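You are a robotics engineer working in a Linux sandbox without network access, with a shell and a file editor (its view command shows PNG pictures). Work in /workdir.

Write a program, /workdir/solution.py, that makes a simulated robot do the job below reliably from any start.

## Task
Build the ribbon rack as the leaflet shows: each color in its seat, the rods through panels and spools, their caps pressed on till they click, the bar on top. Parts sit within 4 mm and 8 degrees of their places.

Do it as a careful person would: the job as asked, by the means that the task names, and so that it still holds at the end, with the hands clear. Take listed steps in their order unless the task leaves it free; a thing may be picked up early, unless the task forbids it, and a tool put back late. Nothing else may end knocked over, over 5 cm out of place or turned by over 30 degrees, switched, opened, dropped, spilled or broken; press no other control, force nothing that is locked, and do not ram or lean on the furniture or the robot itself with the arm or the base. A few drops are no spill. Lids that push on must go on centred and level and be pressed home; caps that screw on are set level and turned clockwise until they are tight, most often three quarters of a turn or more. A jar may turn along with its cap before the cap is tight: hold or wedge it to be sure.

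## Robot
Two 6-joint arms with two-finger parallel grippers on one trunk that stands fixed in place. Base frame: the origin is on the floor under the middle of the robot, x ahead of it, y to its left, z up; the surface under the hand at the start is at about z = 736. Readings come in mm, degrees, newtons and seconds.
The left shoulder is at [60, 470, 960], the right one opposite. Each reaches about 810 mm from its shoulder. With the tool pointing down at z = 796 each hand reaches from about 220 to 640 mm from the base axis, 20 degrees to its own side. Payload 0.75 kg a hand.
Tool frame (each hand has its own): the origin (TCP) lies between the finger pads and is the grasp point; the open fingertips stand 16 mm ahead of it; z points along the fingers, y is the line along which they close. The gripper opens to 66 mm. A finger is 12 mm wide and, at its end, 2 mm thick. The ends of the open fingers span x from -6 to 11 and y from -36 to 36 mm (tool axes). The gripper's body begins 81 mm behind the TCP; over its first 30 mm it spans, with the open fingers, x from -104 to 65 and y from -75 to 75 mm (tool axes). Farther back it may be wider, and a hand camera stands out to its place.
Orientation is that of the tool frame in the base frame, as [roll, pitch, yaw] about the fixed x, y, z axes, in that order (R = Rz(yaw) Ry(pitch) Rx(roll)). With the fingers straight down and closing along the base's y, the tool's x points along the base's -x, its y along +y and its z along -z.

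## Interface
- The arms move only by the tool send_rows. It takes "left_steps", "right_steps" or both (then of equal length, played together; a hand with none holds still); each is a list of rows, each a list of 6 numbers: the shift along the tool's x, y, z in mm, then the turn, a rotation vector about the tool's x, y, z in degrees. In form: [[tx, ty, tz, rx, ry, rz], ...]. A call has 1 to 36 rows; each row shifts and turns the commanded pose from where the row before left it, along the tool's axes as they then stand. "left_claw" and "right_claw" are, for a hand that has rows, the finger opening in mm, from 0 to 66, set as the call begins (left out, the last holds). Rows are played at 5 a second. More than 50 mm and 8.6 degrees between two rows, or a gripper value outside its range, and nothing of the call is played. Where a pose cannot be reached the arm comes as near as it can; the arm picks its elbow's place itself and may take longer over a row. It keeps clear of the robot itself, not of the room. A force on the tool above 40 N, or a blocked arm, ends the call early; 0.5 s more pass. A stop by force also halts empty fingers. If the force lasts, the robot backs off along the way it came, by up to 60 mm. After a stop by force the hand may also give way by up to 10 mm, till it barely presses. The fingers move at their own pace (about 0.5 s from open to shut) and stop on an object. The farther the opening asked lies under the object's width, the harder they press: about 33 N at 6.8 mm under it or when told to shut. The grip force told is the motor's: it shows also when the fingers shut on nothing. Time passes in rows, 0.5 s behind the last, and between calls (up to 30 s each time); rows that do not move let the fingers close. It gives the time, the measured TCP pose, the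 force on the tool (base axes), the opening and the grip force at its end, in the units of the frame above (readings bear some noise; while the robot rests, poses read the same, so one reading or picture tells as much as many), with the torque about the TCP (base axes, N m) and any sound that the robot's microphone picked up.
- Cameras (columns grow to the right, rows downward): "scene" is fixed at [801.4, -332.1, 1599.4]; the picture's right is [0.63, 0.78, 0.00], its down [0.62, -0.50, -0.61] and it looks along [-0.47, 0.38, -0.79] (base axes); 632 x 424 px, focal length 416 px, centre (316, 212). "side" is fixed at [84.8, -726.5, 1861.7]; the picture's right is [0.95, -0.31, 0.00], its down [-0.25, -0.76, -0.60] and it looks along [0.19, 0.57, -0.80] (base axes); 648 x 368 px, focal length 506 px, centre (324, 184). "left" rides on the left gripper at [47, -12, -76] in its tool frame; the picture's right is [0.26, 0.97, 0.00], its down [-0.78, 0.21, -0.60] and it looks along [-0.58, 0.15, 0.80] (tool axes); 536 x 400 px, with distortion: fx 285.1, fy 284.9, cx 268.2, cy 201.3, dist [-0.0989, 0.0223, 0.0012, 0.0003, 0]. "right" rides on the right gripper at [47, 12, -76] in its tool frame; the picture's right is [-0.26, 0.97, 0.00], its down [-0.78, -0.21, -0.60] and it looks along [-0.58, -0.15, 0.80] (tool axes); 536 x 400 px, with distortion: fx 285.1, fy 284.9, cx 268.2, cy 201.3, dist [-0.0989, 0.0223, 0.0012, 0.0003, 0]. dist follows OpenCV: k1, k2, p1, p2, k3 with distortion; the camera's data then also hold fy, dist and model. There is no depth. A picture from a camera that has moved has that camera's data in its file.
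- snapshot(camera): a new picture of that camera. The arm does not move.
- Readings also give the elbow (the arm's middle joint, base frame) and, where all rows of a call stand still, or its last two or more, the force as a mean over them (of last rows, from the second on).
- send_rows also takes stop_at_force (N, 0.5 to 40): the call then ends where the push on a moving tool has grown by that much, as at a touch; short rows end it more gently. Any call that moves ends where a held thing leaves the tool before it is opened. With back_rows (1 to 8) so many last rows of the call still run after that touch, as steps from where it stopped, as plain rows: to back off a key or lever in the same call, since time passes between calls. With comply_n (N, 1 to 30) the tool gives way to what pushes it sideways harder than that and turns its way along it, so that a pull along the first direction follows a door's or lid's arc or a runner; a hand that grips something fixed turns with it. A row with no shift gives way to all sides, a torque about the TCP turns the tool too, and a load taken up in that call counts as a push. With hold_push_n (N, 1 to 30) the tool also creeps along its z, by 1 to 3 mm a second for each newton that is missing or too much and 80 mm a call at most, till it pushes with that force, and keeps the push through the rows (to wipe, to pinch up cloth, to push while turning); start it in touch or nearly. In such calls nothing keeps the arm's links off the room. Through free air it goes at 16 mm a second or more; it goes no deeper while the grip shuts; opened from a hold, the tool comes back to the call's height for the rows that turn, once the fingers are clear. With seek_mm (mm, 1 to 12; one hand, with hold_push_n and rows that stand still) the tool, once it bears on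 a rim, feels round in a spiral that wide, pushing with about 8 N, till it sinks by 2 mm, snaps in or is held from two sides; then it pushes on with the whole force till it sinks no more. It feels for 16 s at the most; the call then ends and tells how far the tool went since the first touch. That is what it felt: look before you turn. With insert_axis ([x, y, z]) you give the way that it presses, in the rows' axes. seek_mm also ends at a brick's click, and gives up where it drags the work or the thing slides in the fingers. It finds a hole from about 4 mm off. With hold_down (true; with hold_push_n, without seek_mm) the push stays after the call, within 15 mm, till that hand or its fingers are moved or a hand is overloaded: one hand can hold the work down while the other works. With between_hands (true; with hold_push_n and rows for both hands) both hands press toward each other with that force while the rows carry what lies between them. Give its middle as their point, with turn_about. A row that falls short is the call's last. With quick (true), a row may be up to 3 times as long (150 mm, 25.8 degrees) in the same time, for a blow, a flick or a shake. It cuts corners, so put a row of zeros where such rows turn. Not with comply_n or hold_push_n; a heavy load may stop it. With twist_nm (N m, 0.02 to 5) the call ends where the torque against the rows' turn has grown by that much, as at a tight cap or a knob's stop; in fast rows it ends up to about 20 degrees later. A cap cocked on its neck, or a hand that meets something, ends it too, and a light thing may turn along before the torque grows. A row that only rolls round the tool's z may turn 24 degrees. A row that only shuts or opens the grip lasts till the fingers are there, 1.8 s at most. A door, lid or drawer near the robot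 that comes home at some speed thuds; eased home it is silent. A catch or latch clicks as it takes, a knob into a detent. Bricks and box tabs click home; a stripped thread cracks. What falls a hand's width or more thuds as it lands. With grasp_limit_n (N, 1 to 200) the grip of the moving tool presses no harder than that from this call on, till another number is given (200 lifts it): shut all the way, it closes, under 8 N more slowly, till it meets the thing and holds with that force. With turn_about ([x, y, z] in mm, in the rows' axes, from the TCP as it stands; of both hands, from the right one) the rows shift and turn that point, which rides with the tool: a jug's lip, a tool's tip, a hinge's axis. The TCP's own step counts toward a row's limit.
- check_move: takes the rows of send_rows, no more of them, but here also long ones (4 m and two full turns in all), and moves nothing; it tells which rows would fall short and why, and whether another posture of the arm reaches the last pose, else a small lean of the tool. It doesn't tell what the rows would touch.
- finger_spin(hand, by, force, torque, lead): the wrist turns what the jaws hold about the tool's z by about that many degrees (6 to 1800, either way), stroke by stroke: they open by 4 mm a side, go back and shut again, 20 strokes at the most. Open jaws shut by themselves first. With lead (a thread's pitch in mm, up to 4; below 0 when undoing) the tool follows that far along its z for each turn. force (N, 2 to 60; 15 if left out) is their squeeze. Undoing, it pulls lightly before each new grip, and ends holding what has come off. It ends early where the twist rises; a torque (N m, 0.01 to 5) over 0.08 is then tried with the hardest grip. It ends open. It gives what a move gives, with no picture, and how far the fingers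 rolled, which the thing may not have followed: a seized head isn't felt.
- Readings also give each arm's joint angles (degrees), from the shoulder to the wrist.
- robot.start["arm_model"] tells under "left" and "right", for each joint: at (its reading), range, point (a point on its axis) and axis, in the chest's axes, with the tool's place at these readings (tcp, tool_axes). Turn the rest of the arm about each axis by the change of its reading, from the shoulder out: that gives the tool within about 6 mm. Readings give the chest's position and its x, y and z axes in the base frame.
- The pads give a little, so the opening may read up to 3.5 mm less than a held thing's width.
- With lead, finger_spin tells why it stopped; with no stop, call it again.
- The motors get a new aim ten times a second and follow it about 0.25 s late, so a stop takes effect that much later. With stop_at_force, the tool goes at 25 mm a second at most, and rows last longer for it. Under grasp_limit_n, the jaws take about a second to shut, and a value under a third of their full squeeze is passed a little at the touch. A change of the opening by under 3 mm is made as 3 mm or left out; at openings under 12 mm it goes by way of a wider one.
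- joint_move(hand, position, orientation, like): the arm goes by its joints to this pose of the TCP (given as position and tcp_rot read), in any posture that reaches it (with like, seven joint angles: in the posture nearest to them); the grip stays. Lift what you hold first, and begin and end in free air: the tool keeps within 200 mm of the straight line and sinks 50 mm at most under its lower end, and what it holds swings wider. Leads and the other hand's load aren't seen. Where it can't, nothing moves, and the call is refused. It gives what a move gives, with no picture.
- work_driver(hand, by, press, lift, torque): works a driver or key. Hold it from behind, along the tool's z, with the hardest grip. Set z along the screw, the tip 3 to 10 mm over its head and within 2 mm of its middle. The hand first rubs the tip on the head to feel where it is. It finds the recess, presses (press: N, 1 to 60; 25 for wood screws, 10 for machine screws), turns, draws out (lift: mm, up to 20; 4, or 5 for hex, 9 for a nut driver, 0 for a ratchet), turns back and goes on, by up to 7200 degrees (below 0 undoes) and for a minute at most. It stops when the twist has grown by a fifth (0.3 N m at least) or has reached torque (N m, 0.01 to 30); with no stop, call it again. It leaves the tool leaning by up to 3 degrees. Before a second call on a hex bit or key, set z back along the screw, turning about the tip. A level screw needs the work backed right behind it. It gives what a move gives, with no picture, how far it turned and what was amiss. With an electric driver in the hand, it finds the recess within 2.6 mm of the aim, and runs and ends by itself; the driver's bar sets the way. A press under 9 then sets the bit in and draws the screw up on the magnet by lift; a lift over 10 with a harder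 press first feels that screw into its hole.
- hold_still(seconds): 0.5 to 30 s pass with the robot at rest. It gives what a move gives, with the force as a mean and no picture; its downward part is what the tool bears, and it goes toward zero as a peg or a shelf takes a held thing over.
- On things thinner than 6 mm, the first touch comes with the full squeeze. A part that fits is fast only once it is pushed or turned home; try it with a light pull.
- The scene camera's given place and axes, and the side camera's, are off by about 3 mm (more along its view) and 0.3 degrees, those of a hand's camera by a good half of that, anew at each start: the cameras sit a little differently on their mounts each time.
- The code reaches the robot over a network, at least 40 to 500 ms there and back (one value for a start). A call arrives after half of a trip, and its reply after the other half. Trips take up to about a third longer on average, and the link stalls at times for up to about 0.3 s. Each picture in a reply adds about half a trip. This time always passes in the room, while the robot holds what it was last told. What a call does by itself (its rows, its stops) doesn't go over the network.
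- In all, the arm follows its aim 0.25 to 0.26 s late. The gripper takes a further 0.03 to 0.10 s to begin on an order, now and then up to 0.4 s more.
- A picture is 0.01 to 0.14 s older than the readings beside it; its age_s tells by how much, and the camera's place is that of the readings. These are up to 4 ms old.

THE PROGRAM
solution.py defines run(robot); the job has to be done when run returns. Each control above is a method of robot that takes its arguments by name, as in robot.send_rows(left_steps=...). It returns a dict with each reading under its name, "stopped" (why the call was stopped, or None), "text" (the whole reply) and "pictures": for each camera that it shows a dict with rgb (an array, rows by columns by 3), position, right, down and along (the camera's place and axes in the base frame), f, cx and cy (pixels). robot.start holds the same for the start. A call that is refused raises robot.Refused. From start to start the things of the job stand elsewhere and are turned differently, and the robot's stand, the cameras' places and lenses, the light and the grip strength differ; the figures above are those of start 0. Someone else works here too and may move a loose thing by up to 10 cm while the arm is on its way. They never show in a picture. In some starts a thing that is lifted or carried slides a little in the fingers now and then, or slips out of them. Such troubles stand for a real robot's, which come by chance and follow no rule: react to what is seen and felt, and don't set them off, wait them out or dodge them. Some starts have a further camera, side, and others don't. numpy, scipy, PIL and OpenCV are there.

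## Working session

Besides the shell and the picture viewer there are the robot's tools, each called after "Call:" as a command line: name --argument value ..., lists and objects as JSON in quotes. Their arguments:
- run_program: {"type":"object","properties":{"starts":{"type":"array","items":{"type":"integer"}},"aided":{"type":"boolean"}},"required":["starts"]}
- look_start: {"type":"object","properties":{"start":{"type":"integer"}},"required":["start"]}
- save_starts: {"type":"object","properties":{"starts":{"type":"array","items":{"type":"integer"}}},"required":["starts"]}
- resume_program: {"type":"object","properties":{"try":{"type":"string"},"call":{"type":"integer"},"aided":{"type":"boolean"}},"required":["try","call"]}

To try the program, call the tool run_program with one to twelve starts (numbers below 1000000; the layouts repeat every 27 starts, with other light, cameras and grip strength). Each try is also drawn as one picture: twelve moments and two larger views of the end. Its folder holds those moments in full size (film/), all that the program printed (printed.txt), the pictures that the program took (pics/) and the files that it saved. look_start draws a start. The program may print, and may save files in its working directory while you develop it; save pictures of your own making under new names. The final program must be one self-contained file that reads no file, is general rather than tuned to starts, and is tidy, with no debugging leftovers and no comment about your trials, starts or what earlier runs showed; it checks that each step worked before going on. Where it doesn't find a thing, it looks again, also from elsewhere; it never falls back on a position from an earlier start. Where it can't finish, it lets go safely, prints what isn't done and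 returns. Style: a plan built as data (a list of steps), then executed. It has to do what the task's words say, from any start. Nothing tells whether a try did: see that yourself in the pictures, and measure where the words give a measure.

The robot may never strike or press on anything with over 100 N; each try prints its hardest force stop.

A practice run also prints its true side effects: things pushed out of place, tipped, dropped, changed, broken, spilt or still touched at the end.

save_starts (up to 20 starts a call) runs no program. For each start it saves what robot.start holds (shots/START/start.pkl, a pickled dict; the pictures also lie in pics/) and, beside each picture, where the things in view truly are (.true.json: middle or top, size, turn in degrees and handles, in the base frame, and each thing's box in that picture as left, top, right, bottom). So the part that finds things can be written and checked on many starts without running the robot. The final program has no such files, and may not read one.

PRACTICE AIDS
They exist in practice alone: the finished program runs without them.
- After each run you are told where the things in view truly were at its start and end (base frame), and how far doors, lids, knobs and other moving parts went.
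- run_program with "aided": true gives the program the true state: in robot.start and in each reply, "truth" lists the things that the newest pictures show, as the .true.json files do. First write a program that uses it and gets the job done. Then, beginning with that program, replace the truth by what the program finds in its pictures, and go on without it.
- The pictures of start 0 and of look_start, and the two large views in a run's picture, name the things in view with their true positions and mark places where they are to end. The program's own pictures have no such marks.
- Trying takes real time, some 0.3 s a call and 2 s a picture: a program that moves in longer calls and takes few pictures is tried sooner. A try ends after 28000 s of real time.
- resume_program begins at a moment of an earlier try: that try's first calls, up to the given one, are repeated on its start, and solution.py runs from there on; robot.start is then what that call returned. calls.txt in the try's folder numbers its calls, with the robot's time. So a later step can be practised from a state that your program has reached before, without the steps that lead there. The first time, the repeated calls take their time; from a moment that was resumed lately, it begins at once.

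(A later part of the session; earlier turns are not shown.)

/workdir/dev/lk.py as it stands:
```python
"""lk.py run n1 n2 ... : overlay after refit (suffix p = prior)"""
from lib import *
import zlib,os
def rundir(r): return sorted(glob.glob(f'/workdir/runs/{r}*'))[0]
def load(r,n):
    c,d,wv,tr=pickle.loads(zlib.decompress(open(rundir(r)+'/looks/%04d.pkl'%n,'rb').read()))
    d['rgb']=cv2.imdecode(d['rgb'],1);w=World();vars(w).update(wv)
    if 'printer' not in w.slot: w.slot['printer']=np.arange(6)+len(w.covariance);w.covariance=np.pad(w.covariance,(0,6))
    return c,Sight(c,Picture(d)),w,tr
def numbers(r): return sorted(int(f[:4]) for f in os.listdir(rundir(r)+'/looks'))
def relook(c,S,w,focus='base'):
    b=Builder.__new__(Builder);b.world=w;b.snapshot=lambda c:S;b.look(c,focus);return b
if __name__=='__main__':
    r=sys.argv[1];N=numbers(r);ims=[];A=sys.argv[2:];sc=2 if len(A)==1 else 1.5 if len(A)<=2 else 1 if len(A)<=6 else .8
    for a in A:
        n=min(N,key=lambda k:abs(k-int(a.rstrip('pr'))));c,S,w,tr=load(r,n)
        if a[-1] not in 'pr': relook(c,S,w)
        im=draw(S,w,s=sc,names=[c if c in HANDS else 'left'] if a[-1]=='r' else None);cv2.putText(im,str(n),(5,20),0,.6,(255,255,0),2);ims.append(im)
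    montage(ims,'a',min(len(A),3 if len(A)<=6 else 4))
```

```bash
cd /workdir/runs/027_start21 && n=$(grep -n "STEP 11" log.txt | cut -d: -f1); tail -n +$n log.txt | cut -c1-220 | head -150
```

```text
[280] STEP 11 set_in ['first panel'] real 794 t 519.90
[280] choice 7.12 right base [75.5  0.  18.6] lean 24.00
[281]   mv r [ 493.6 -116.9  884. ] dq [ -7.63 -17.27  25.77 -12.35 -13.68  69.07] short [ 0.04  0.08 -0.07 -0.15  0.1   0.17] F [7.7, 6.1, -1.4] w 65.50
[282]    pursue stand [0.85 0.85] 0.91 [-5.99 -2.77 -1.05 -0.51  0.95  0.33]
[282]    pursue first panel [0.85 0.85] 0.76 [ 0.45  0.09 -0.22 -0.07 -0.26 -0.18]
[283]   mv r [ 507.3 -107.   845.6] dq [-0.04  6.64 -4.01  0.9  -1.55 -0.73] short [-0.06  0.02 -0.14  0.19  0.2  -0.13] F [-7.2, -5.5, 1.5] w 27.50
[284]    pursue stand [0.82 0.82] 0.75 [-1.3  -0.68 -0.31 -0.08  0.2   0.01]
[285]   mv r [ 514.1 -103.2  829.6] dq [-0.13  2.85 -1.87  0.3  -0.84 -0.2 ] short [ 0.03 -0.03  0.06 -0.09 -0.01  0.  ] F [-7.3, -5.5, 0.4] w 27.50
[285]   align [0.1  0.13 0.12] [-0.1   0.13  0.12]
[286] grasp first panel 8.80 33.00
[287]   mv r [ 514.9 -103.3  873.4] dq [ 0.   -3.89 -2.3   0.36  6.16 -0.48] short [ 0.01 -0.18  0.1   0.34 -0.05 -0.38] F [-0.8, -0.3, -4.9] w 8.80
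[288]    pursue first panel [0.88 0.88 0.  ] 0.59 [-0.05 -2.34  0.54 -0.55 -0.09  0.38]
[288]    pursue stand [0.84 0.84] 0.72 [-1.11 -0.18  0.07 -0.04  0.1   0.07]
[288] in hand [-0.04 -2.26  0.49 -0.53 -0.1   0.37]
[289]   mv r [483.2   5.3 887. ] dq [ 13.28  16.05 -32.38 -14.18  22.17  37.05] short [-0.24 -0.24  0.46  0.13 -0.17  0.15] F [2.2, 1.2, 2.1] w 8.80
[289] watch [  0  45 160] 0.48
[290]   mv l [506.1 163.5 871.2] dq [  13.2    57.99  -26.04   54.97  -35.22 -108.82] short [ 0.07 -0.05 -0.02  0.19 -0.17 -0.52] F [-7.3, 2.2, 1.6] w 65.60
[291]    pursue base [0.09 0.6 ] 0.92 [16.6  11.01 -2.27  0.18  0.07 -0.52]
[291]    pursue first panel [ 0.31  0.31 21.  ] 0.87 [-1.72  3.47 -1.1  -1.77 -0.14  0.92]
[292]    pursue first panel [0.72 0.72 2.  ] 0.58 [-2.14 -0.54  0.36 -0.01  2.01 -0.  ]
[292]    pursue base [0.19 0.41] 0.38 [ 8.7  -8.19  0.22  0.19  0.05  0.3 ]
[293]   mv r [490.8 -31.1 853.8] dq [ -1.17  -4.74  16.29  -5.25 -11.2    5.11] short [ 0.41  0.27 -0.25 -0.26 -0.15  0.21] F [1.1, 1.1, 2.6] w 8.80
[294]    pursue base [0.13 0.62] 0.92 [-11.34   7.43   0.07   0.01  -0.    -0.4 ]
[294]    pursue first panel [0.45 0.45 2.  ] 0.75 [-0.    3.32  2.23  1.24 -0.12  0.09]
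[295]    pursue first panel [0.52 0.52 2.  ] 0.58 [ 0.12 -0.31  0.16 -0.03 -0.15  0.  ]
[295]    pursue base [0.27 0.7 ] 0.35 [-17.37  -3.25   0.88   0.26   0.52  -0.37]
[296]   mv r [488.2   1.7 846.7] dq [  2.07   6.64 -11.41   1.18   5.37   0.33] short [-0.01 -0.01 -0.07  0.09  0.19 -0.17] F [1.5, 1.5, 2.1] w 8.80
[296]   align [0.68 0.62 0.58] [-0.65 -0.62 -0.55]
[297]   mv r [488.5   1.4 848.2] dq [-0.03  0.26 -0.63 -0.02  0.55 -0.3 ] short [-0.02  0.17 -0.13 -0.02 -0.05  0.1 ] F [1.7, 2.7, 1.6] w 8.80
[297]   align [0.11 0.58 0.9 ] [ 0.07 -0.58  0.89]
[298]   mv r [489.7   2.9 843.8] dq [-0.02  0.75  0.39 -0.25 -1.08  0.56] short [-0.05  0.32  0.23  0.13 -0.02  0.26] F [0.9, 2.1, 6.2] w 8.80
[299]    pursue base [0.58 0.58] 0.84 [-3.81  2.53 -0.03 -0.03 -0.01  0.02]
[299]    pursue first panel [0.18 0.41 7.  ] 0.75 [-0.15 -2.79 15.15 -4.79 -1.01 -0.24]
[300]    pursue first panel [0.64 0.64 2.  ] 0.54 [-2.95 -0.01 -0.33 -0.09  1.84 -1.35]
[300]    pursue base [0.45 0.45] 0.39 [ 3.06 -3.92  0.02  0.03 -0.17  0.63]
[301]   mv r [492.5   4.8 873.9] dq [-0.   -1.75 -2.62  0.81  4.06 -1.78] short [ 0.01 -0.27  0.22  0.11  0.01 -0.18] F [2.4, 2.2, -5.2] w 8.80
[301] TROUBLE the first panel has slid in the fingers
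[303]   mv l [506.7 202.5 917.3] dq [-4.91 -6.23  1.87 -3.    6.02  1.07] short [ 0.04  0.03  0.11 -0.09  0.09 -0.23] F [7.2, -2.8, -2.2] w 65.60
[304] choice 10.80 right stand [ 0.   0.  18.4] lean 31.62
[305]   mv r [ 512.1 -108.5  867.1] dq [-13.09 -21.    41.62   9.82 -33.85 -34.49] short [ 0.13 -0.27  0.17 -0.28  0.07  0.41] F [0.6, 1.5, 3.1] w 8.80
[305] watch [  0  45 160] 0.41
[306]   mv l [530.2  63.6 867.1] dq [ 13.96  18.88 -24.87  -2.32  -5.97  13.97] short [ 0.1   0.35 -0.95 -0.14  0.34  0.07] F [-3.9, 1.9, 2.0] w 65.60
[307]    pursue stand [0.27 0.56] 0.66 [18.23 -4.53  0.07  0.02 -0.07  0.33]
[307]    pursue first panel [ 0.34  0.34 21.  ] 0.91 [-0.26  0.03 -0.3   0.92 -0.51 -0.03]
[308]    pursue first panel [0.3  0.79 1.  ] 0.51 [ 3.19 -1.46  1.49  6.65 -3.18  0.07]
[308]    pursue stand [0.2  0.82] 0.65 [-19.65   5.84  -0.7   -0.09   0.46  -0.25]
[309]   mv r [ 513.4 -108.8  867.3] dq [ 0.  0.  0. -0.  0. -0.] short [ 0.02 -0.01  0.01 -0.3   0.01  0.  ] F [1.4, 1.7, 0.3] w 8.80
[309] TROUBLE the first panel has slid in the fingers
[311]   mv l [530.2 104.5 909.9] dq [-4.04 -7.57  5.56 -0.8   4.16 -1.15] short [-0.04 -0.25  0.3  -0.19 -0.29  0.25] F [8.6, -5.0, -2.6] w 65.60
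[312] choice 10.22 right stand [ 0.   0.  18.4] lean 24.17
[313]   mv r [520.1 -99.  871.2] dq [ -1.57   4.8  -11.99   9.49  13.38  -7.47] short [-0.27  0.15 -0.2  -0.03 -0.11 -0.07] F [-9.0, -5.1, 0.3] w 8.80
[313] watch [  0  45 160] 0.41
[314]   mv l [533.1  67.4 872.6] dq [ 3.63  7.12 -5.72  0.73 -3.65  1.12] short [ 0.17 -0.05  0.24  0.25 -0.49 -0.08] F [-9.7, 6.1, 1.9] w 65.60
[315]    pursue stand [0.23 0.64] 0.66 [17.25 -5.8  -0.13  0.04 -0.04 -0.13]
[315]    pursue first panel [ 0.16  0.16 21.  ] 0.88 [ 0.14 -0.1  -0.9  -0.2  -0.04  0.03]
[316]    pursue first panel [0.81 0.81 0.  ] 0.52 [-0.08  0.1   0.33  0.61  0.09 -0.04]
[316]    pursue stand [0.07 0.84] 0.68 [-18.67   3.75  -0.62  -0.17   0.21   0.14]
[317]   mv r [527.4 -99.8 845.6] dq [-0.2   3.38  0.89 -0.15 -3.75 -0.13] short [ 0.13  0.63  0.31  0.25  0.15 -0.63] F [-3.3, -3.6, 7.2] w 9.00
[318]    pursue stand [0.25 0.56] 0.32 [16.56 -4.05 -0.06 -0.    0.01 -0.24]
[318]    pursue first panel [0.16 0.43 2.  ] 0.88 [-0.19 -4.63 -6.12 -4.46 -0.45  0.87]
[319]    pursue first panel [0.81 0.81 0.  ] 0.56 [ 1.05 -0.86 -0.44 -0.31  0.45 -1.9 ]
[319]    pursue stand [0.05 0.8 ] 0.58 [-15.45   5.29   0.33   0.06  -0.06   0.19]
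[320]   mv r [527.9 -99.5 843. ] dq [ 0.23 -1.01  4.91 -0.65 -7.43 -0.95] short [ 0.21  0.45  0.34  0.24 -0.17 -0.15] F [1.3, -0.1, 9.9] w 9.00
[320]   align [2.32 3.14 6.92] [2.22 3.14 6.64]
[321]   mv r [ 527.2 -100.5  842.8] dq [ 0.22  0.5   0.22  0.12 -0.08 -0.09] short [ 0.29  0.61  0.07 -0.06 -0.26  0.31] F [-0.5, -2.2, 11.8] w 9.00
[321]   align [2.79 1.76 6.64] [2.77 1.76 6.46]
[322]   mv r [525.7 -98.6 842.8] dq [ 0.29  0.62  0.06 -0.07 -0.25  0.32] short [-0.03  0.64 -0.05  0.43 -0.07 -0.38] F [-2.1, -3.2, 13.0] w 9.00
[322]   align [0.54 1.59 6.64] [0.5  1.59 6.39]
[323]   mv r [523.9 -99.5 856. ] dq [ 0.   -1.51 -0.73  0.15  2.24 -0.19] short [ 0.01 -0.24  0.01 -0.24 -0.49  0.21] F [-1.0, -0.4, -5.7] w 9.00
[323] TROUBLE something is in the right hand's way
[325]   mv l [534.2 107.  915.2] dq [-4.05 -7.41  5.28 -0.81  4.27 -1.07] short [-0.12 -0.16  0.1  -0.11  0.07  0.13] F [8.9, -4.6, -2.6] w 65.60
[326] choice 6.41 right base [75.5  0.  18.6] lean 28.07
[328] TROUBLE something holds the right hand up
[330]   mv l [534.3 149.5 958.5] dq [-4.35 -6.13  2.46 -1.25  5.54 -0.06] short [-0.04 -0.08  0.08 -0.16  0.09 -0.06] F [10.2, -5.2, -0.9] w 65.60
[331] choice 6.41 right base [75.5  0.  18.6] lean 28.07
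[332]   mv r [501.2   1.1 867.1] dq [-1.29  0.77 -0.61  0.48  0.25 -0.25] short [-0.05 -0.81  0.02  0.1  -0.23 -0.15] F [0.5, 2.6, 2.7] w 8.80
[332] watch [  0  45 160] 0.48
[333]   mv l [516.3 158.8 861.9] dq [ -0.21   4.01  12.63   7.63 -10.29 -15.37] short [ 0.09 -0.19  0.   -0.36 -0.01  0.13] F [0.8, -1.2, 2.4] w 65.60
[334]    pursue base [0.54 0.54] 0.86 [-1.66  0.68 -2.12  0.26  0.19  0.06]
[334]    pursue first panel [ 0.12  0.12 21.  ] 0.78 [-0.01 -0.05  0.24  0.25 -0.12 -0.27]
[335]    pursue first panel [0.71 0.71 2.  ] 0.54 [-0.4  -0.12  0.32  1.23  0.71 -0.43]
[335]    pursue base [0.59 0.59] 0.42 [-0.47 -6.71 -0.74 -0.6   0.65  0.94]
[336]   mv r [501.2   3.  844.2] dq [-0.45  1.28  2.3   1.44 -3.58 -1.08] short [-0.22  0.28 -0.14  0.12 -0.31  0.12] F [-3.0, -4.6, 7.2] w 8.80
[337]    pursue base [0.55 0.77] 0.90 [20.96  0.55  0.27  0.06  0.01  0.11]
[337]    pursue first panel [0.14 0.52 2.  ] 0.62 [-0.37  7.02 -0.73  3.83  0.23 -0.07]
[338]    pursue first panel [0.56 0.56 2.  ] 0.44 [ 0.02 -1.    0.97 -0.48  0.3   0.55]
[338]    pursue base [0.24 0.24] 0.36 [-0.59 -1.05 -0.56 -0.11 -0.01  0.04]
[339]   mv r [506.8 -20.  843.6] dq [-1.94 -1.78  3.86  2.1  -0.24 -1.84] short [ 0.19  0.62 -0.18  0.11 -0.08  0.06] F [-2.0, -3.1, 8.7] w 9.00
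[339]   align [1.68 1.56 5.89] [1.64 1.56 5.75]
[340]   mv r [507.1 -18.3 843.5] dq [ 0.18  0.75 -0.43  0.06  0.07  0.07] short [ 0.07  0.39  0.2   0.15 -0.17  0.17] F [1.5, -0.3, 11.5] w 9.00
[340]   align [0.11 2.2  5.87] [0.08 2.2  5.68]
[341]   mv r [505.4 -17.7 843.6] dq [ 0.07  0.41  0.17  0.14 -0.15  0.18] short [-0.2   0.59 -0.25  0.66  0.03 -0.42] F [1.4, 0.5, 11.0] w 9.00
[341]   align [0.52 0.95 6.06] [-0.52  0.94  5.76]
[342]   mv r [503.4 -17.5 861.1] dq [ 0.   -1.34 -1.48  0.5   2.7  -0.95] short [-0.03 -0.18 -0.1  -0.41 -0.03  0.05] F [-0.7, 0.0, -4.5] w 9.00
[342] TROUBLE something is in the right hand's way
[344]   mv l [515.6 200.1 906.3] dq [-4.87 -6.33  2.39 -2.91  5.71  0.86] short [ 0.02  0.22 -0.23 -0.23  0.18 -0.04] F [8.0, -2.0, -2.8] w 65.60
[345] choice 10.94 right base [75.5  0.  18.6] lean 23.82
[346]   mv r [503.3 -17.1 870.1] dq [-0.22 -0.59 -2.09  0.59  2.65 -1.15] short [-0.09 -0.75  0.2  -0.4   0.03  0.25] F [0.4, 1.6, 2.2] w 8.80
[346] watch [  0  45 160] 0.47
[347]   mv l [517.2 142.3 862.3] dq [ 6.7   7.79 -5.74  1.31 -5.78  2.18] short [ 0.03 -0.   -0.41  0.13  0.08  0.28] F [-4.0, 0.9, 1.9] w 65.60
[348]    pursue base [0.64 0.64] 0.90 [-0.91  0.51  0.03  0.19  0.04 -0.17]
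[348]    pursue first panel [0.21 0.45 2.  ] 0.82 [-0.31  3.49 -4.83 -3.17  0.04  0.48]
[349]    pursue first panel [0.54 0.54 2.  ] 0.57 [ 1.51  1.1  -1.38  0.78 -0.35  1.11]
[349]    pursue base [0.37 0.37] 0.45 [-0.25 -1.38 -0.51 -0.19  0.2   0.18]
[350]   mv r [504.  -17.5 869.6] dq [ 0.  0.  0.  0. -0. -0.] short [ 0.01 -0.1   0.02  0.   -0.08  0.  ] F [-3.1, -3.5, 0.0] w 8.80
[350] TROUBLE the first panel has slid in the fingers
[352]   mv l [517.2 184.  904.2] dq [-4.7  -6.46  2.71 -2.59  5.55  0.6 ] short [ 0.01 -0.14  0.28  0.09 -0.32  0.1 ] F [7.4, -3.0, -2.9] w 65.60
[353] choice 10.79 right base [75.5  0.  18.6] lean 26.53
[354]   mv r [493.  -14.7 880.3] dq [ 1.22 -3.65  5.37 -3.84 -3.56  5.08] short [-0.4   0.21 -0.78 -0.35  0.67  0.08] F [1.5, 1.7, 3.0] w 8.80
[354] watch [  0  45 160] 0.47
[355]   mv l [514.1 141.8 869.2] dq [ 4.66  4.97 -1.71  2.48 -5.75 -0.16] short [-0.21  0.01 -0.24 -0.32  0.25  0.04] F [1.6, 0.2, 2.5] w 65.60
[356]    pursue base [0.64 0.64] 0.86 [-0.83 -0.1  -0.85  0.02  0.05 -0.08]
[356]    pursue first panel [0.41 0.41 2.  ] 0.85 [ 0.02  0.82  0.12  0.18 -0.33 -0.04]
[357]    pursue first panel [0.76 0.76 0.  ] 0.57 [-0.04  0.53 -0.59  0.41  0.63 -0.11]
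[357]    pursue base [0.4 0.4] 0.47 [ 0.36 -0.3  -0.16 -0.08  0.02 -0.1 ]
[358]   mv r [498.3 -18.8 847.7] dq [-0.46  2.77  0.76 -0.96 -2.69  1.39] short [ 0.   -0.09 -0.19  0.32  0.09 -0.61] F [1.4, 1.9, 2.0] w 8.80
[359]    pursue base [0.7 0.7] 0.86 [-0.01 -0.01 -0.02  0.02 -0.01  0.  ]
[359]    pursue first panel [0.44 0.44 2.  ] 0.67 [-0.01  0.03 -0.12  0.1   0.01 -0.01]
[360]    pursue first panel [0.72 0.72 2.  ] 0.57 [-0.01  0.33 -0.28  0.25  0.08  0.04]
[360]    pursue base [0.33 0.33] 0.40 [-0.32  0.01 -0.03  0.09  0.09  0.  ]
[361]   mv r [498.1 -16.8 844.5] dq [ 0.04  0.47 -0.32  0.16 -0.15 -0.36] short [-0.14 -0.05 -0.01  0.37  0.07 -0.36] F [1.1, 1.5, 2.9] w 8.80
[361]   align [0.56 0.07 0.18] [-0.54  0.07 -0.09]
[362]   mv r [500.3 -16.  844.3] dq [-0.15  0.61  0.41  0.1  -0.94  0.08] short [-0.02  0.59  0.24  0.31 -0.04  0.18] F [-2.5, -0.8, 8.5] w 8.80
[363]    pursue base [0.7 0.7] 0.86 [-0.08  0.06 -0.02 -0.    0.01 -0.03]
[363]    pursue first panel [ 0.38  0.38 21.  ] 0.65 [ 0.5  -0.6   0.77  0.21 -0.12 -0.03]
[364]    pursue first panel [0.78 0.78 0.  ] 0.57 [-0.09  0.2  -0.18  0.1  -0.1   0.23]
[364]    pursue base [0.33 0.33] 0.40 [ 0.09 -0.41 -0.27 -0.01  0.04  0.08]
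[364]  stage 9 [-1.13  2.65 18.11] [0.97 0.12 0.37]
[364] CAUGHT first panel 18.11 [-1.16  2.91 18.11] [-0.58  0.75  0.  ]
[365]   mv r [501.2 -18.6 855.7] dq [-0.09 -0.42 -1.16  1.09  2.3  -0.83] short [ 0.21  0.19  0.08  0.18 -0.02  0.07] F [-0.8, 0.3, -5.1] w 8.80
[366]   mv r [500.1 -16.7 848.9] dq [ 0.2   0.46  0.16  0.09 -0.34  0.22] short [-0.01 -0.27  0.2   0.3   0.21 -0.18] F [2.1, 0.9, 1.8] w 8.80
[367]    pursue base [0.69 0.69] 0.86 [ 0.03 -0.01  0.01  0.    0.01  0.02]
[367]    pursue first panel [0.51 0.51 2.  ] 0.69 [ 0.09  0.23  0.42  0.23 -0.02 -0.02]
[368]    pursue first panel [0.73 0.73 2.  ] 0.57 [-0.1   0.18 -0.11 -0.01  0.06  0.12]
[368]    pursue base [0.34 0.34] 0.41 [-0.02 -0.34  0.01  0.12  0.1   0.09]
[369]   mv r [498.2 -19.  844.8] dq [ 0.04 -0.22  1.28 -0.   -0.87  0.33] short [ 0.04  0.24 -0.42  0.2   0.21 -0.17] F [-0.2, -1.2, 3.3] w 8.80
[369]   align [1.29 0.04 0.31] [ 1.27 -0.03  0.25]
[370]   mv r [498.9 -18.9 844.9] dq [ 0.03  0.27 -0.51  0.21  0.27 -0.18] short [ 0.18  0.22 -0.36 -0.18  0.34  0.22] F [-0.3, -1.0, 3.0] w 8.80
[370]   align [0.97 0.57 0.28] [0.93 0.56 0.27]
[371]   mv r [498.2 -17.8 844.8] dq [ 0.18  0.23 -0.38 -0.18  0.35  0.21] short [-0.05 -0.11  0.27  0.12 -0.31  0.01] F [1.8, 1.5, 2.8] w 8.80
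[371]   align [0.23 0.02 0.24] [ 0.23 -0.01  0.23]
[372]   mv r [499.1 -15.9 844.5] dq [-0.05  0.55  0.68 -0.15 -1.32  0.46] short [-0.06  0.5   0.58 -0.06 -0.49  0.36] F [-2.8, -3.6, 8.6] w 8.80
[373]    pursue base [0.7 0.7] 0.86 [-0.33  0.02 -0.   -0.    0.    0.04]
[373]    pursue first panel [0.35 0.54 3.  ] 0.64 [-1.02 -7.48 12.9  -2.62  1.3  -1.04]
[374]    pursue first panel [0.73 0.73 2.  ] 0.54 [-0.37  0.22 -0.34 -0.21 -1.97 -0.79]
[374]    pursue base [0.34 0.34] 0.39 [-0.12 -0.22  0.04  0.12  0.2   0.  ]
[375]   mv r [500.3 -14.9 873.4] dq [ 0.   -1.76 -1.76  0.78  3.32 -1.4 ] short [ 0.04  0.1   0.25 -0.01  0.01  0.2 ] F [-0.9, -0.6, -4.6] w 8.80
[375] TROUBLE the first panel has slid in the fingers
[377]   mv l [514.6 185.3 912.7] dq [-4.73 -6.46  2.61 -2.64  5.63  0.69] short [ 0.18 -0.06  0.23  0.06 -0.45  0.29] F [8.2, -2.7, -2.6] w 65.60
[378] choice 14.23 right stand [ 0.   0.  18.4] lean 28.44
```

```bash
cd /workdir/runs/027_start22 && head -120 log.txt | cut -c1-220
```

```text
[0] STEP 0 make_handy ['base'] real 0 t 0.00
[2]   mv l [ 279.8  199.5 1059. ] dq [ -7.46 -16.97  18.31  10.66   2.71  13.19] short [-0.13 -0.13 -0.02  0.08  0.04 -0.11] F [4.9, -6.2, 1.8] w 66.00
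[4]   mv r [ 278.5 -199.4 1059.6] dq [  1.48 -17.58   5.74  10.68  15.89  22.09] short [-0.17 -0.06 -0.04 -0.14 -0.15 -0.11] F [5.8, 4.0, 2.2] w 66.00
[8] search stand 0 [0.56 0.36 0.09 0.06 0.06 0.06] side camera
[8] search second tray 0 [0.6  0.42 0.25 0.17 0.17 0.16] right camera
[8] search base 0 [0.75 0.75 0.71 0.71 0.36 0.36] side camera
[8] search cradle 0 [0.61 0.54 0.45 0.41 0.22 0.19] left camera
[8] search first tray 0 [0.42 0.27 0.22 0.19 0.16 0.14] left camera
[8] search bar 0 [0.6  0.6  0.53 0.53 0.44 0.42] side camera
[8] search printer 0 [0.53 0.16 0.14 0.03 0.02 0.01] right camera
[9]   mv l [ 280.9  280.6 1060.4] dq [ -4.66  -5.68   6.5   -6.61   7.52 -64.53] short [ 0.23 -0.03  0.12 -0.07 -0.13  0.07] F [5.0, -3.3, 1.5] w 66.00
[10]   mv r [ 280.4 -280.9 1059.4] dq [ -5.01  -6.77   7.8   -7.59   4.44 -60.33] short [ 0.21 -0.02 -0.1  -0.09 -0.02  0.07] F [3.9, 4.8, 1.8] w 66.00
[15]   mv l [ 278.9  358.4 1060.2] dq [-17.39  -9.28   9.41   4.96  -1.08  23.  ] short [-0.24  0.19 -0.15 -0.11  0.09  0.  ] F [4.8, -3.2, 1.9] w 66.00
[16]   mv r [ 279.9 -359.9 1060.7] dq [-17.18  -8.51   8.43   4.4   -0.37  23.68] short [-0.01  0.34 -0.16  0.05  0.2  -0.12] F [4.1, 1.4, 1.7] w 66.00
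[20] STEP 1 set_in ['purple spool'] real 158 t 40.80
[20] choice 0.09 left base [-52.4  36.   41.4] lean 6.00
[21]   mv r [ 300.6 -439.6 1059.6] dq [-15.26  -7.76   6.28  -4.81  -9.   -15.91] short [-0.16 -0.12  0.05  0.19  0.06  0.19] F [4.9, 1.4, 2.2] w 66.00
[22]   mv l [278.8  72.9 842.5] dq [ 39.4   45.9  -19.88  -8.51 -31.43 -52.82] short [-0.11  0.23 -0.51 -0.02  0.3  -0.12] F [0.3, -0.3, 2.6] w 66.00
[23]    pursue first tray [0.61 0.61] 0.33 [ 0.08  8.77 -0.07  0.12 -0.34 -0.21]
[23]    pursue purple spool [0.5 0.5] 1.00 [-0.04  0.01  0.11  0.02 -0.15 -0.1 ]
[24]   mv l [283.4  72.9 798.4] dq [-1.31  4.22  1.42 -0.29 -6.46 -1.27] short [ 0.02 -0.19  0.25  0.18 -0.03 -0.07] F [-0.3, -1.1, 1.7] w 66.00
[25]    pursue first tray [0.5 0.5] 0.32 [-0.73  0.39 -0.49 -0.06 -0.17 -0.06]
[26]   mv l [281.9  75.2 781.4] dq [-0.16  1.42  1.42  0.05 -2.98 -0.03] short [-0.01 -0.04  0.12  0.07 -0.1   0.07] F [0.5, -0.8, 2.4] w 66.00
[26]   align [0.16 0.41 0.18] [-0.16  0.41 -0.18]
[27] grasp purple spool 45.30 20.80
[28]   mv l [283.7  75.8 825.5] dq [ 0.   -4.85 -1.24  0.24  6.07 -0.47] short [ 0.02 -0.24  0.25  0.25 -0.25 -0.17] F [-0.3, 0.2, -3.8] w 45.30
[29]    pursue purple spool [0.82 0.82 0.  ] 1.00 [-0.98  0.08  0.11 -0.    0.12  0.08]
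[29]    pursue first tray [0.76 0.76] 0.18 [-0.34  0.25  0.2  -0.04  0.09 -0.07]
[29] in hand [-0.97  0.08  0.09  0.    0.12  0.08]
[30]   mv l [472.1 126.4 850.6] dq [-18.7   11.43 -25.94  -5.42  11.27  -7.37] short [ 0.13 -0.1   0.35 -0.11 -0.42  0.03] F [-1.3, 1.3, 1.4] w 45.30
[31]    pursue purple spool [0.74 0.74 2.  ] 1.00 [-0.01 -0.03  0.04  0.   -0.02  0.02]
[31]    pursue base [0.51 0.97] 0.45 [-13.13   1.54  -1.06  -0.02  -0.32  -0.76]
[32]   mv l [469.1 137.8 816.1] dq [-0.88  0.35  6.59 -0.3  -7.67 -0.36] short [ 0.09  0.25 -0.49  0.09  0.44 -0.26] F [0.8, -1.1, 2.2] w 45.30
[33]    pursue purple spool [0.77 0.77 0.  ] 1.00 [-0.01 -0.01  0.04  0.    0.   -0.01]
[33]    pursue base [0.95 0.95] 0.45 [-0.45 -0.08  0.01 -0.1  -0.31 -0.04]
[34]   mv l [467.  136.2 810.7] dq [-0.02  0.52  0.14  0.27 -0.64 -0.23] short [-0.03  0.04 -0.13 -0.03 -0.03  0.07] F [-0.8, 0.4, 3.7] w 45.30
[34]   align [0.39 0.81 0.35] [-0.36 -0.81 -0.33]
[35]   mv l [467.2 136.  794.2] dq [-0.03  1.63  0.35 -0.18 -2.07  0.46] short [-0.02  0.03 -0.02 -0.08 -0.13  0.46] F [-2.8, 3.3, 4.0] w 45.30
[36]    pursue purple spool [0.71 0.71 2.  ] 0.93 [ 0.06 -0.    0.09 -0.01 -0.24 -0.01]
[36]    pursue base [0.98 0.98] 0.48 [-0.42 -0.14  0.03 -0.15 -0.17 -0.04]
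[36]  stage -0.50 [ 0.42 -0.58 -0.04] [-0.03  0.03 -0.43]
[38]   mv l [460.8 128.8 849.7] dq [ 0.97 -4.86 -2.99  0.54  7.89 -0.43] short [-0.09 -0.1   0.26  0.05 -0.33  0.07] F [0.2, 0.1, -4.9] w 56.10
[40]    pursue base [0.78 0.78] 0.81 [-0.35  0.47 -0.28 -0.1   0.1  -0.22]
[40]    pursue purple spool [0.66 0.66] 0.99 [ 0.25  0.55 -0.26 -0.01 -0.6  -0.1 ]
[40] seated purple spool [ 0.24  0.56 -0.18] 0.60 (0.66 0.99) (0.91 0.99)
[40] STEP 2 set_in ['pink spool'] real 199 t 73.10
[40] choice 3.03 right first tray [104.8   0.   28.5] lean 10.00
[41]   mv l [ 299.8  441.2 1059.5] dq [-36.71 -64.43  46.38   8.87  16.89  43.06] short [ 0.17 -0.04  0.12 -0.25  0.23  0.26] F [4.3, -0.8, 2.6] w 66.00
[42]   mv r [ 338.4 -262.6  840.7] dq [ 23.91  32.41  10.11  13.78 -46.26 -83.73] short [ 0.02 -0.32  0.16 -0.12 -0.18  0.37] F [0.4, 1.0, 2.4] w 66.00
[43]    pursue second tray [0.76 0.76] 0.85 [-0.46 -2.13 -0.53 -0.15 -0.18  0.22]
[43]    pursue pink spool [0.76 0.76] 0.98 [-0.03 -0.02 -0.04  0.    0.06 -0.03]
[44]   mv r [ 339.9 -255.   801.3] dq [ 1.49  6.14  1.03  1.89 -7.33 -1.04] short [ 0.25 -0.08  0.22 -0.12 -0.13  0.06] F [0.9, -0.4, 3.0] w 66.00
[45]    pursue second tray [0.8 0.8] 0.86 [ 0.02 -0.53 -0.06 -0.03  0.25  0.04]
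[46]   mv r [ 337.7 -252.8  783.3] dq [ 0.68  2.92  0.33  1.27 -3.09 -1.15] short [ 0.28  0.19 -0.36 -0.33  0.23  0.45] F [0.5, -0.3, 2.7] w 66.00
[46]   align [1.52 0.47 0.41] [ 1.52  0.47 -0.41]
[47]   mv r [ 338.6 -250.8  783.2] dq [ 0.26  0.19 -0.35 -0.29  0.2   0.4 ] short [-0.06 -0.12  0.26  0.33 -0.21 -0.6 ] F [1.3, 0.7, 3.1] w 66.00
[47]   align [0.25 0.67 0.03] [-0.25 -0.67  0.03]
[48] grasp pink spool 45.30 20.40
[49]   mv r [ 338.  -250.6  828.2] dq [-0.   -6.85 -1.3  -2.86  7.85  3.59] short [-0.01  0.11 -0.12 -0.06  0.05 -0.01] F [0.3, -0.1, -5.0] w 45.30
[50]    pursue pink spool [0.8 0.8 0. ] 1.00 [-0.26 -0.07  0.15 -0.    0.32  0.06]
[50]    pursue second tray [0.91 0.91] 0.40 [-0.3   0.51  0.2  -0.05  0.06 -0.06]
[50] in hand [-0.25 -0.07  0.14 -0.    0.3   0.06]
[51]   mv r [275.4  81.8 841.3] dq [ 33.94  35.92 -67.77 -10.45  25.58  54.57] short [-0.49 -0.34  0.73  0.04 -0.28 -0.03] F [-0.1, 1.3, 2.4] w 45.30
[52]    pursue pink spool [0.83 0.83 0.  ] 1.00 [-0.02  0.   -0.03 -0.    0.08 -0.02]
[52]    pursue first tray [0.67 0.67] 0.45 [ 4.87  6.32 -6.6  -0.24 -0.38 -0.79]
[53]   mv r [281.2  76.3 804.6] dq [-0.86  2.43  3.   -0.47 -4.9   0.08] short [ 0.22 -0.03 -0.2   0.16 -0.32 -0.42] F [-1.4, -6.4, 1.4] w 45.30
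[54]    pursue pink spool [0.85 0.85 0.  ] 1.00 [-0.01  0.    0.   -0.01 -0.02 -0.  ]
[54]    pursue first tray [0.65 0.65] 0.75 [ 0.14  0.81  0.42 -0.    0.29  0.1 ]
[55]   mv r [282.   79.  802.2] dq [-0.05  0.41  0.12  0.75 -1.16 -1.17] short [ 0.25  0.16 -0.04  0.02  0.06 -0.07] F [-0.5, -0.1, 2.3] w 45.30
[55]   align [0.49 2.75 1.44] [0.42 2.74 1.43]
[56]   mv r [280.1  79.4 801.5] dq [ 0.26  0.16 -0.05  0.02  0.06 -0.06] short [ 0.06  0.13 -0.12  0.05  0.1  -0.16] F [1.2, 1.4, 2.8] w 45.30
[56]   align [0.21 0.83 0.75] [0.16 0.83 0.73]
[57]   mv r [280.7  81.3 792.1] dq [ 0.06  1.76  0.32  0.13 -1.97 -0.32] short [ 0.04  0.89  0.06  0.03 -0.25 -0.12] F [-2.0, -6.2, 10.3] w 45.30
[58]    pursue pink spool [0.89 0.89 0.  ] 1.00 [-0.    0.01  0.01 -0.01 -0.04  0.01]
[58]    pursue first tray [0.78 0.78] 0.79 [-0.25  0.8   0.16  0.03  0.24  0.77]
[58]  stage -0.50 [-1.78 -0.93  8.97] [ 0.29  0.54 -0.92]
[58] CAUGHT pink spool 8.97 [-1.95 -0.84  8.97] [-0.75 -0.42  0.  ]
[59]   mv r [280.4  80.4 798.9] dq [-0.24 -0.48 -0.74  0.25  1.9  -1.14] short [-0.09 -0.15  0.02  0.04  0.09 -0.44] F [-0.8, 2.3, -4.4] w 45.30
[60]   mv r [280.8  83.3 792.5] dq [-0.1   1.32  0.67  0.13 -2.02 -0.62] short [-0.15  0.79  0.28 -0.06 -0.14 -0.12] F [-0.2, 2.0, 10.0] w 45.30
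[61]    pursue pink spool [0.88 0.88 0.  ] 1.00 [-0.    0.01  0.01 -0.01  0.02  0.01]
[61]    pursue first tray [0.77 0.77] 0.79 [-0.5   0.03  0.31  0.01  0.16  0.14]
[61]  stage -0.50 [-2.88 -0.62  8.98] [ 0.3   0.79 -0.12]
[61] CAUGHT pink spool 8.98 [-3.12 -0.52  8.98] [-1.35 -0.6   0.  ]
[62]   mv r [280.6  82.6 798.6] dq [-0.17 -0.61 -0.53 -0.02  2.   -0.15] short [-0.12 -0.45  0.52 -0.04 -0.05  0.05] F [1.7, 0.9, -4.7] w 45.30
[63]   mv r [280.7  83.  792.3] dq [-0.24  0.77  1.66  0.09 -2.4  -0.27] short [-0.19  0.47  0.89 -0.22 -0.86  0.03] F [0.3, 2.3, 11.8] w 45.30
[64]    pursue pink spool [0.9 0.9 0. ] 1.00 [-0.01 -0.    0.01 -0.01 -0.01  0.01]
[64]    pursue first tray [0.8 0.8] 0.79 [-0.15 -0.02 -0.12  0.01  0.08  0.05]
[64]  stage -0.50 [-1.92 -0.76  9.03] [-0.    0.57  0.16]
[64] CAUGHT pink spool 9.03 [-2.1  -0.76  9.03] [-1.83 -0.86  0.  ]
[65]   mv r [280.4  82.1 799. ] dq [-0.06 -0.66 -0.4  -0.31  1.57  0.32] short [-0.04 -0.36  0.42 -0.21 -0.31  0.12] F [-0.2, 1.3, -3.7] w 45.30
[66]   mv r [282.2  84.3 792.3] dq [-0.23  1.1   1.11 -0.09 -2.43 -0.26] short [-0.15  0.81  0.14 -0.26  0.09  0.25] F [1.5, 1.8, 11.9] w 45.30
[67]    pursue pink spool [0.89 0.89 0.  ] 1.00 [-0.    0.01  0.01 -0.01 -0.01 -0.  ]
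[67]    pursue first tray [0.79 0.79] 0.79 [ 0.11  0.62 -0.22  0.02  0.01  0.1 ]
[67]  stage -0.50 [-3.   -0.01  8.97] [0.14 1.13 0.21]
[67] CAUGHT pink spool 8.97 [-3.36  0.03  8.97] [-2.21 -0.67  0.  ]
[68]   mv r [281.7  81.9 800. ] dq [-0.   -0.5  -0.78 -0.44  2.36  0.54] short [-0.03  0.1  -0.29  0.05  0.35 -0.06] F [0.5, -0.5, -4.6] w 45.30
[69]   mv r [281.5  82.4 792.7] dq [-0.01  1.07  1.35  0.16 -2.25 -0.26] short [-0.02  0.8   0.3  -0.04 -0.3   0.04] F [0.5, 0.0, 11.7] w 45.30
[70]    pursue pink spool [0.91 0.91 0.  ] 1.00 [-0.   -0.02  0.02 -0.01 -0.03 -0.03]
[70]    pursue first tray [0.8 0.8] 0.80 [-0.42 -0.17  0.27  0.    0.11  0.06]
[70]  stage -0.50 [-0.21 -0.02  9.09] [ 0.27  0.73 -0.02]
[70] CAUGHT pink spool 9.09 [-0.44  0.06  9.09] [-1.99 -0.5   0.  ]
[71]   mv r [281.8  82.7 799.7] dq [-0.01 -0.1  -1.52 -0.11  2.4   0.18] short [ 0.03 -0.   -0.17 -0.1   0.25  0.18] F [0.0, 1.2, -3.8] w 45.30
[72]   mv r [283.1  83.5 792.5] dq [-0.25  1.19  1.04  0.06 -2.13 -0.32] short [-0.17  0.7   0.48 -0.05 -0.49 -0.12] F [-0.4, 0.7, 10.5] w 45.30
[73]    pursue pink spool [0.9 0.9 0. ] 1.00 [-0.    0.01  0.01 -0.02 -0.   -0.01]
[73]    pursue first tray [0.77 0.77] 0.80 [ 0.05  0.51 -0.01  0.02  0.04 -0.07]
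[73]  stage -0.50 [-0.9   0.99  9.08] [0.16 0.67 0.15]
[73] CAUGHT pink spool 9.08 [-1.11  1.04  9.08] [-2.15  0.12  0.  ]
[74]   mv r [282.6  85.3 799.9] dq [ 0.1  -0.44 -0.85 -0.23  1.94  0.48] short [ 0.01 -0.4   0.62 -0.13  0.03  0.08] F [2.7, 4.5, -2.9] w 45.30
[75]   mv r [282.9  85.6 792.4] dq [ 0.06  0.95  1.53 -0.05 -2.22 -0.05] short [ 0.04  0.79  0.21 -0.06  0.05 -0.05] F [2.4, 3.4, 10.7] w 45.30
[76]    pursue pink spool [0.89 0.89 0.  ] 1.00 [-0.   -0.01 -0.   -0.02  0.01 -0.  ]
[76]    pursue first tray [0.77 0.77] 0.79 [-0.23  0.36 -0.    0.    0.06  0.04]
[76]  stage -0.50 [-2.31  0.52  8.94] [ 0.31  0.97 -0.13]
[76] CAUGHT pink spool 8.94 [-2.61  0.61  8.94] [-2.47  0.4   0.  ]
[77]   mv r [282.5  85.5 801.5] dq [-0.02 -0.43 -0.91 -0.12  2.36  0.05] short [-0.02  0.2  -0.27 -0.12  0.74 -0.05] F [2.6, 5.8, -3.8] w 45.30
[78]   mv r [281.4  82.9 792.5] dq [-0.    0.78  2.13  0.   -2.22 -0.27] short [-0.01  0.83  0.18 -0.11 -0.09  0.23] F [1.4, 2.3, 12.2] w 45.30
[79]    pursue pink spool [0.91 0.91 0.  ] 1.00 [-0.   -0.    0.02 -0.02 -0.01 -0.  ]
[79]    pursue first tray [0.78 0.78] 0.80 [-0.43  0.02  0.1   0.01  0.04  0.12]
[79]  stage -0.50 [ 1.12 -0.97  8.96] [0.26 0.91 0.1 ]
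[79] CAUGHT pink spool 8.96 [ 0.83 -0.89  8.96] [-1.56 -0.13  0.  ]
[80]   mv r [282.1  84.6 801.9] dq [-0.02  0.42 -2.58 -0.24  3.09  0.39] short [-0.04  0.29 -0.3  -0.05  0.28  0.19] F [-4.6, -10.5, 1.0] w 45.30
```

```bash
cd /workdir/dev && export OMP_NUM_THREADS=1 OPENBLAS_NUM_THREADS=1; python lk.py 027_start22 23 25 29 52 54 58 >/dev/null; cp ../v/a.png ../v/b.png; python lk.py 027_start21 291p 291 292p 292 294 295 | tail -12
```

```text
   pursue base [0.09 0.6 ] 0.9200278164116829 [16.6  11.01 -2.27  0.18  0.07 -0.52]
   pursue first panel [0.72 0.72 2.  ] 0.5753846153846154 [-2.14 -0.54  0.36 -0.01  2.01 -0.  ]
   pursue base [0.19 0.41] 0.37561134659276163 [ 8.7  -8.19  0.22  0.19  0.05  0.3 ]
   pursue base [0.13 0.62] 0.9249782419495213 [-11.34   7.43   0.07   0.01  -0.    -0.4 ]
   pursue first panel [0.52 0.52 2.  ] 0.5812883435582822 [ 0.12 -0.31  0.16 -0.03 -0.15  0.  ]
   pursue base [0.27 0.7 ] 0.3539181639740299 [-17.37  -3.25   0.88   0.26   0.52  -0.37]
```

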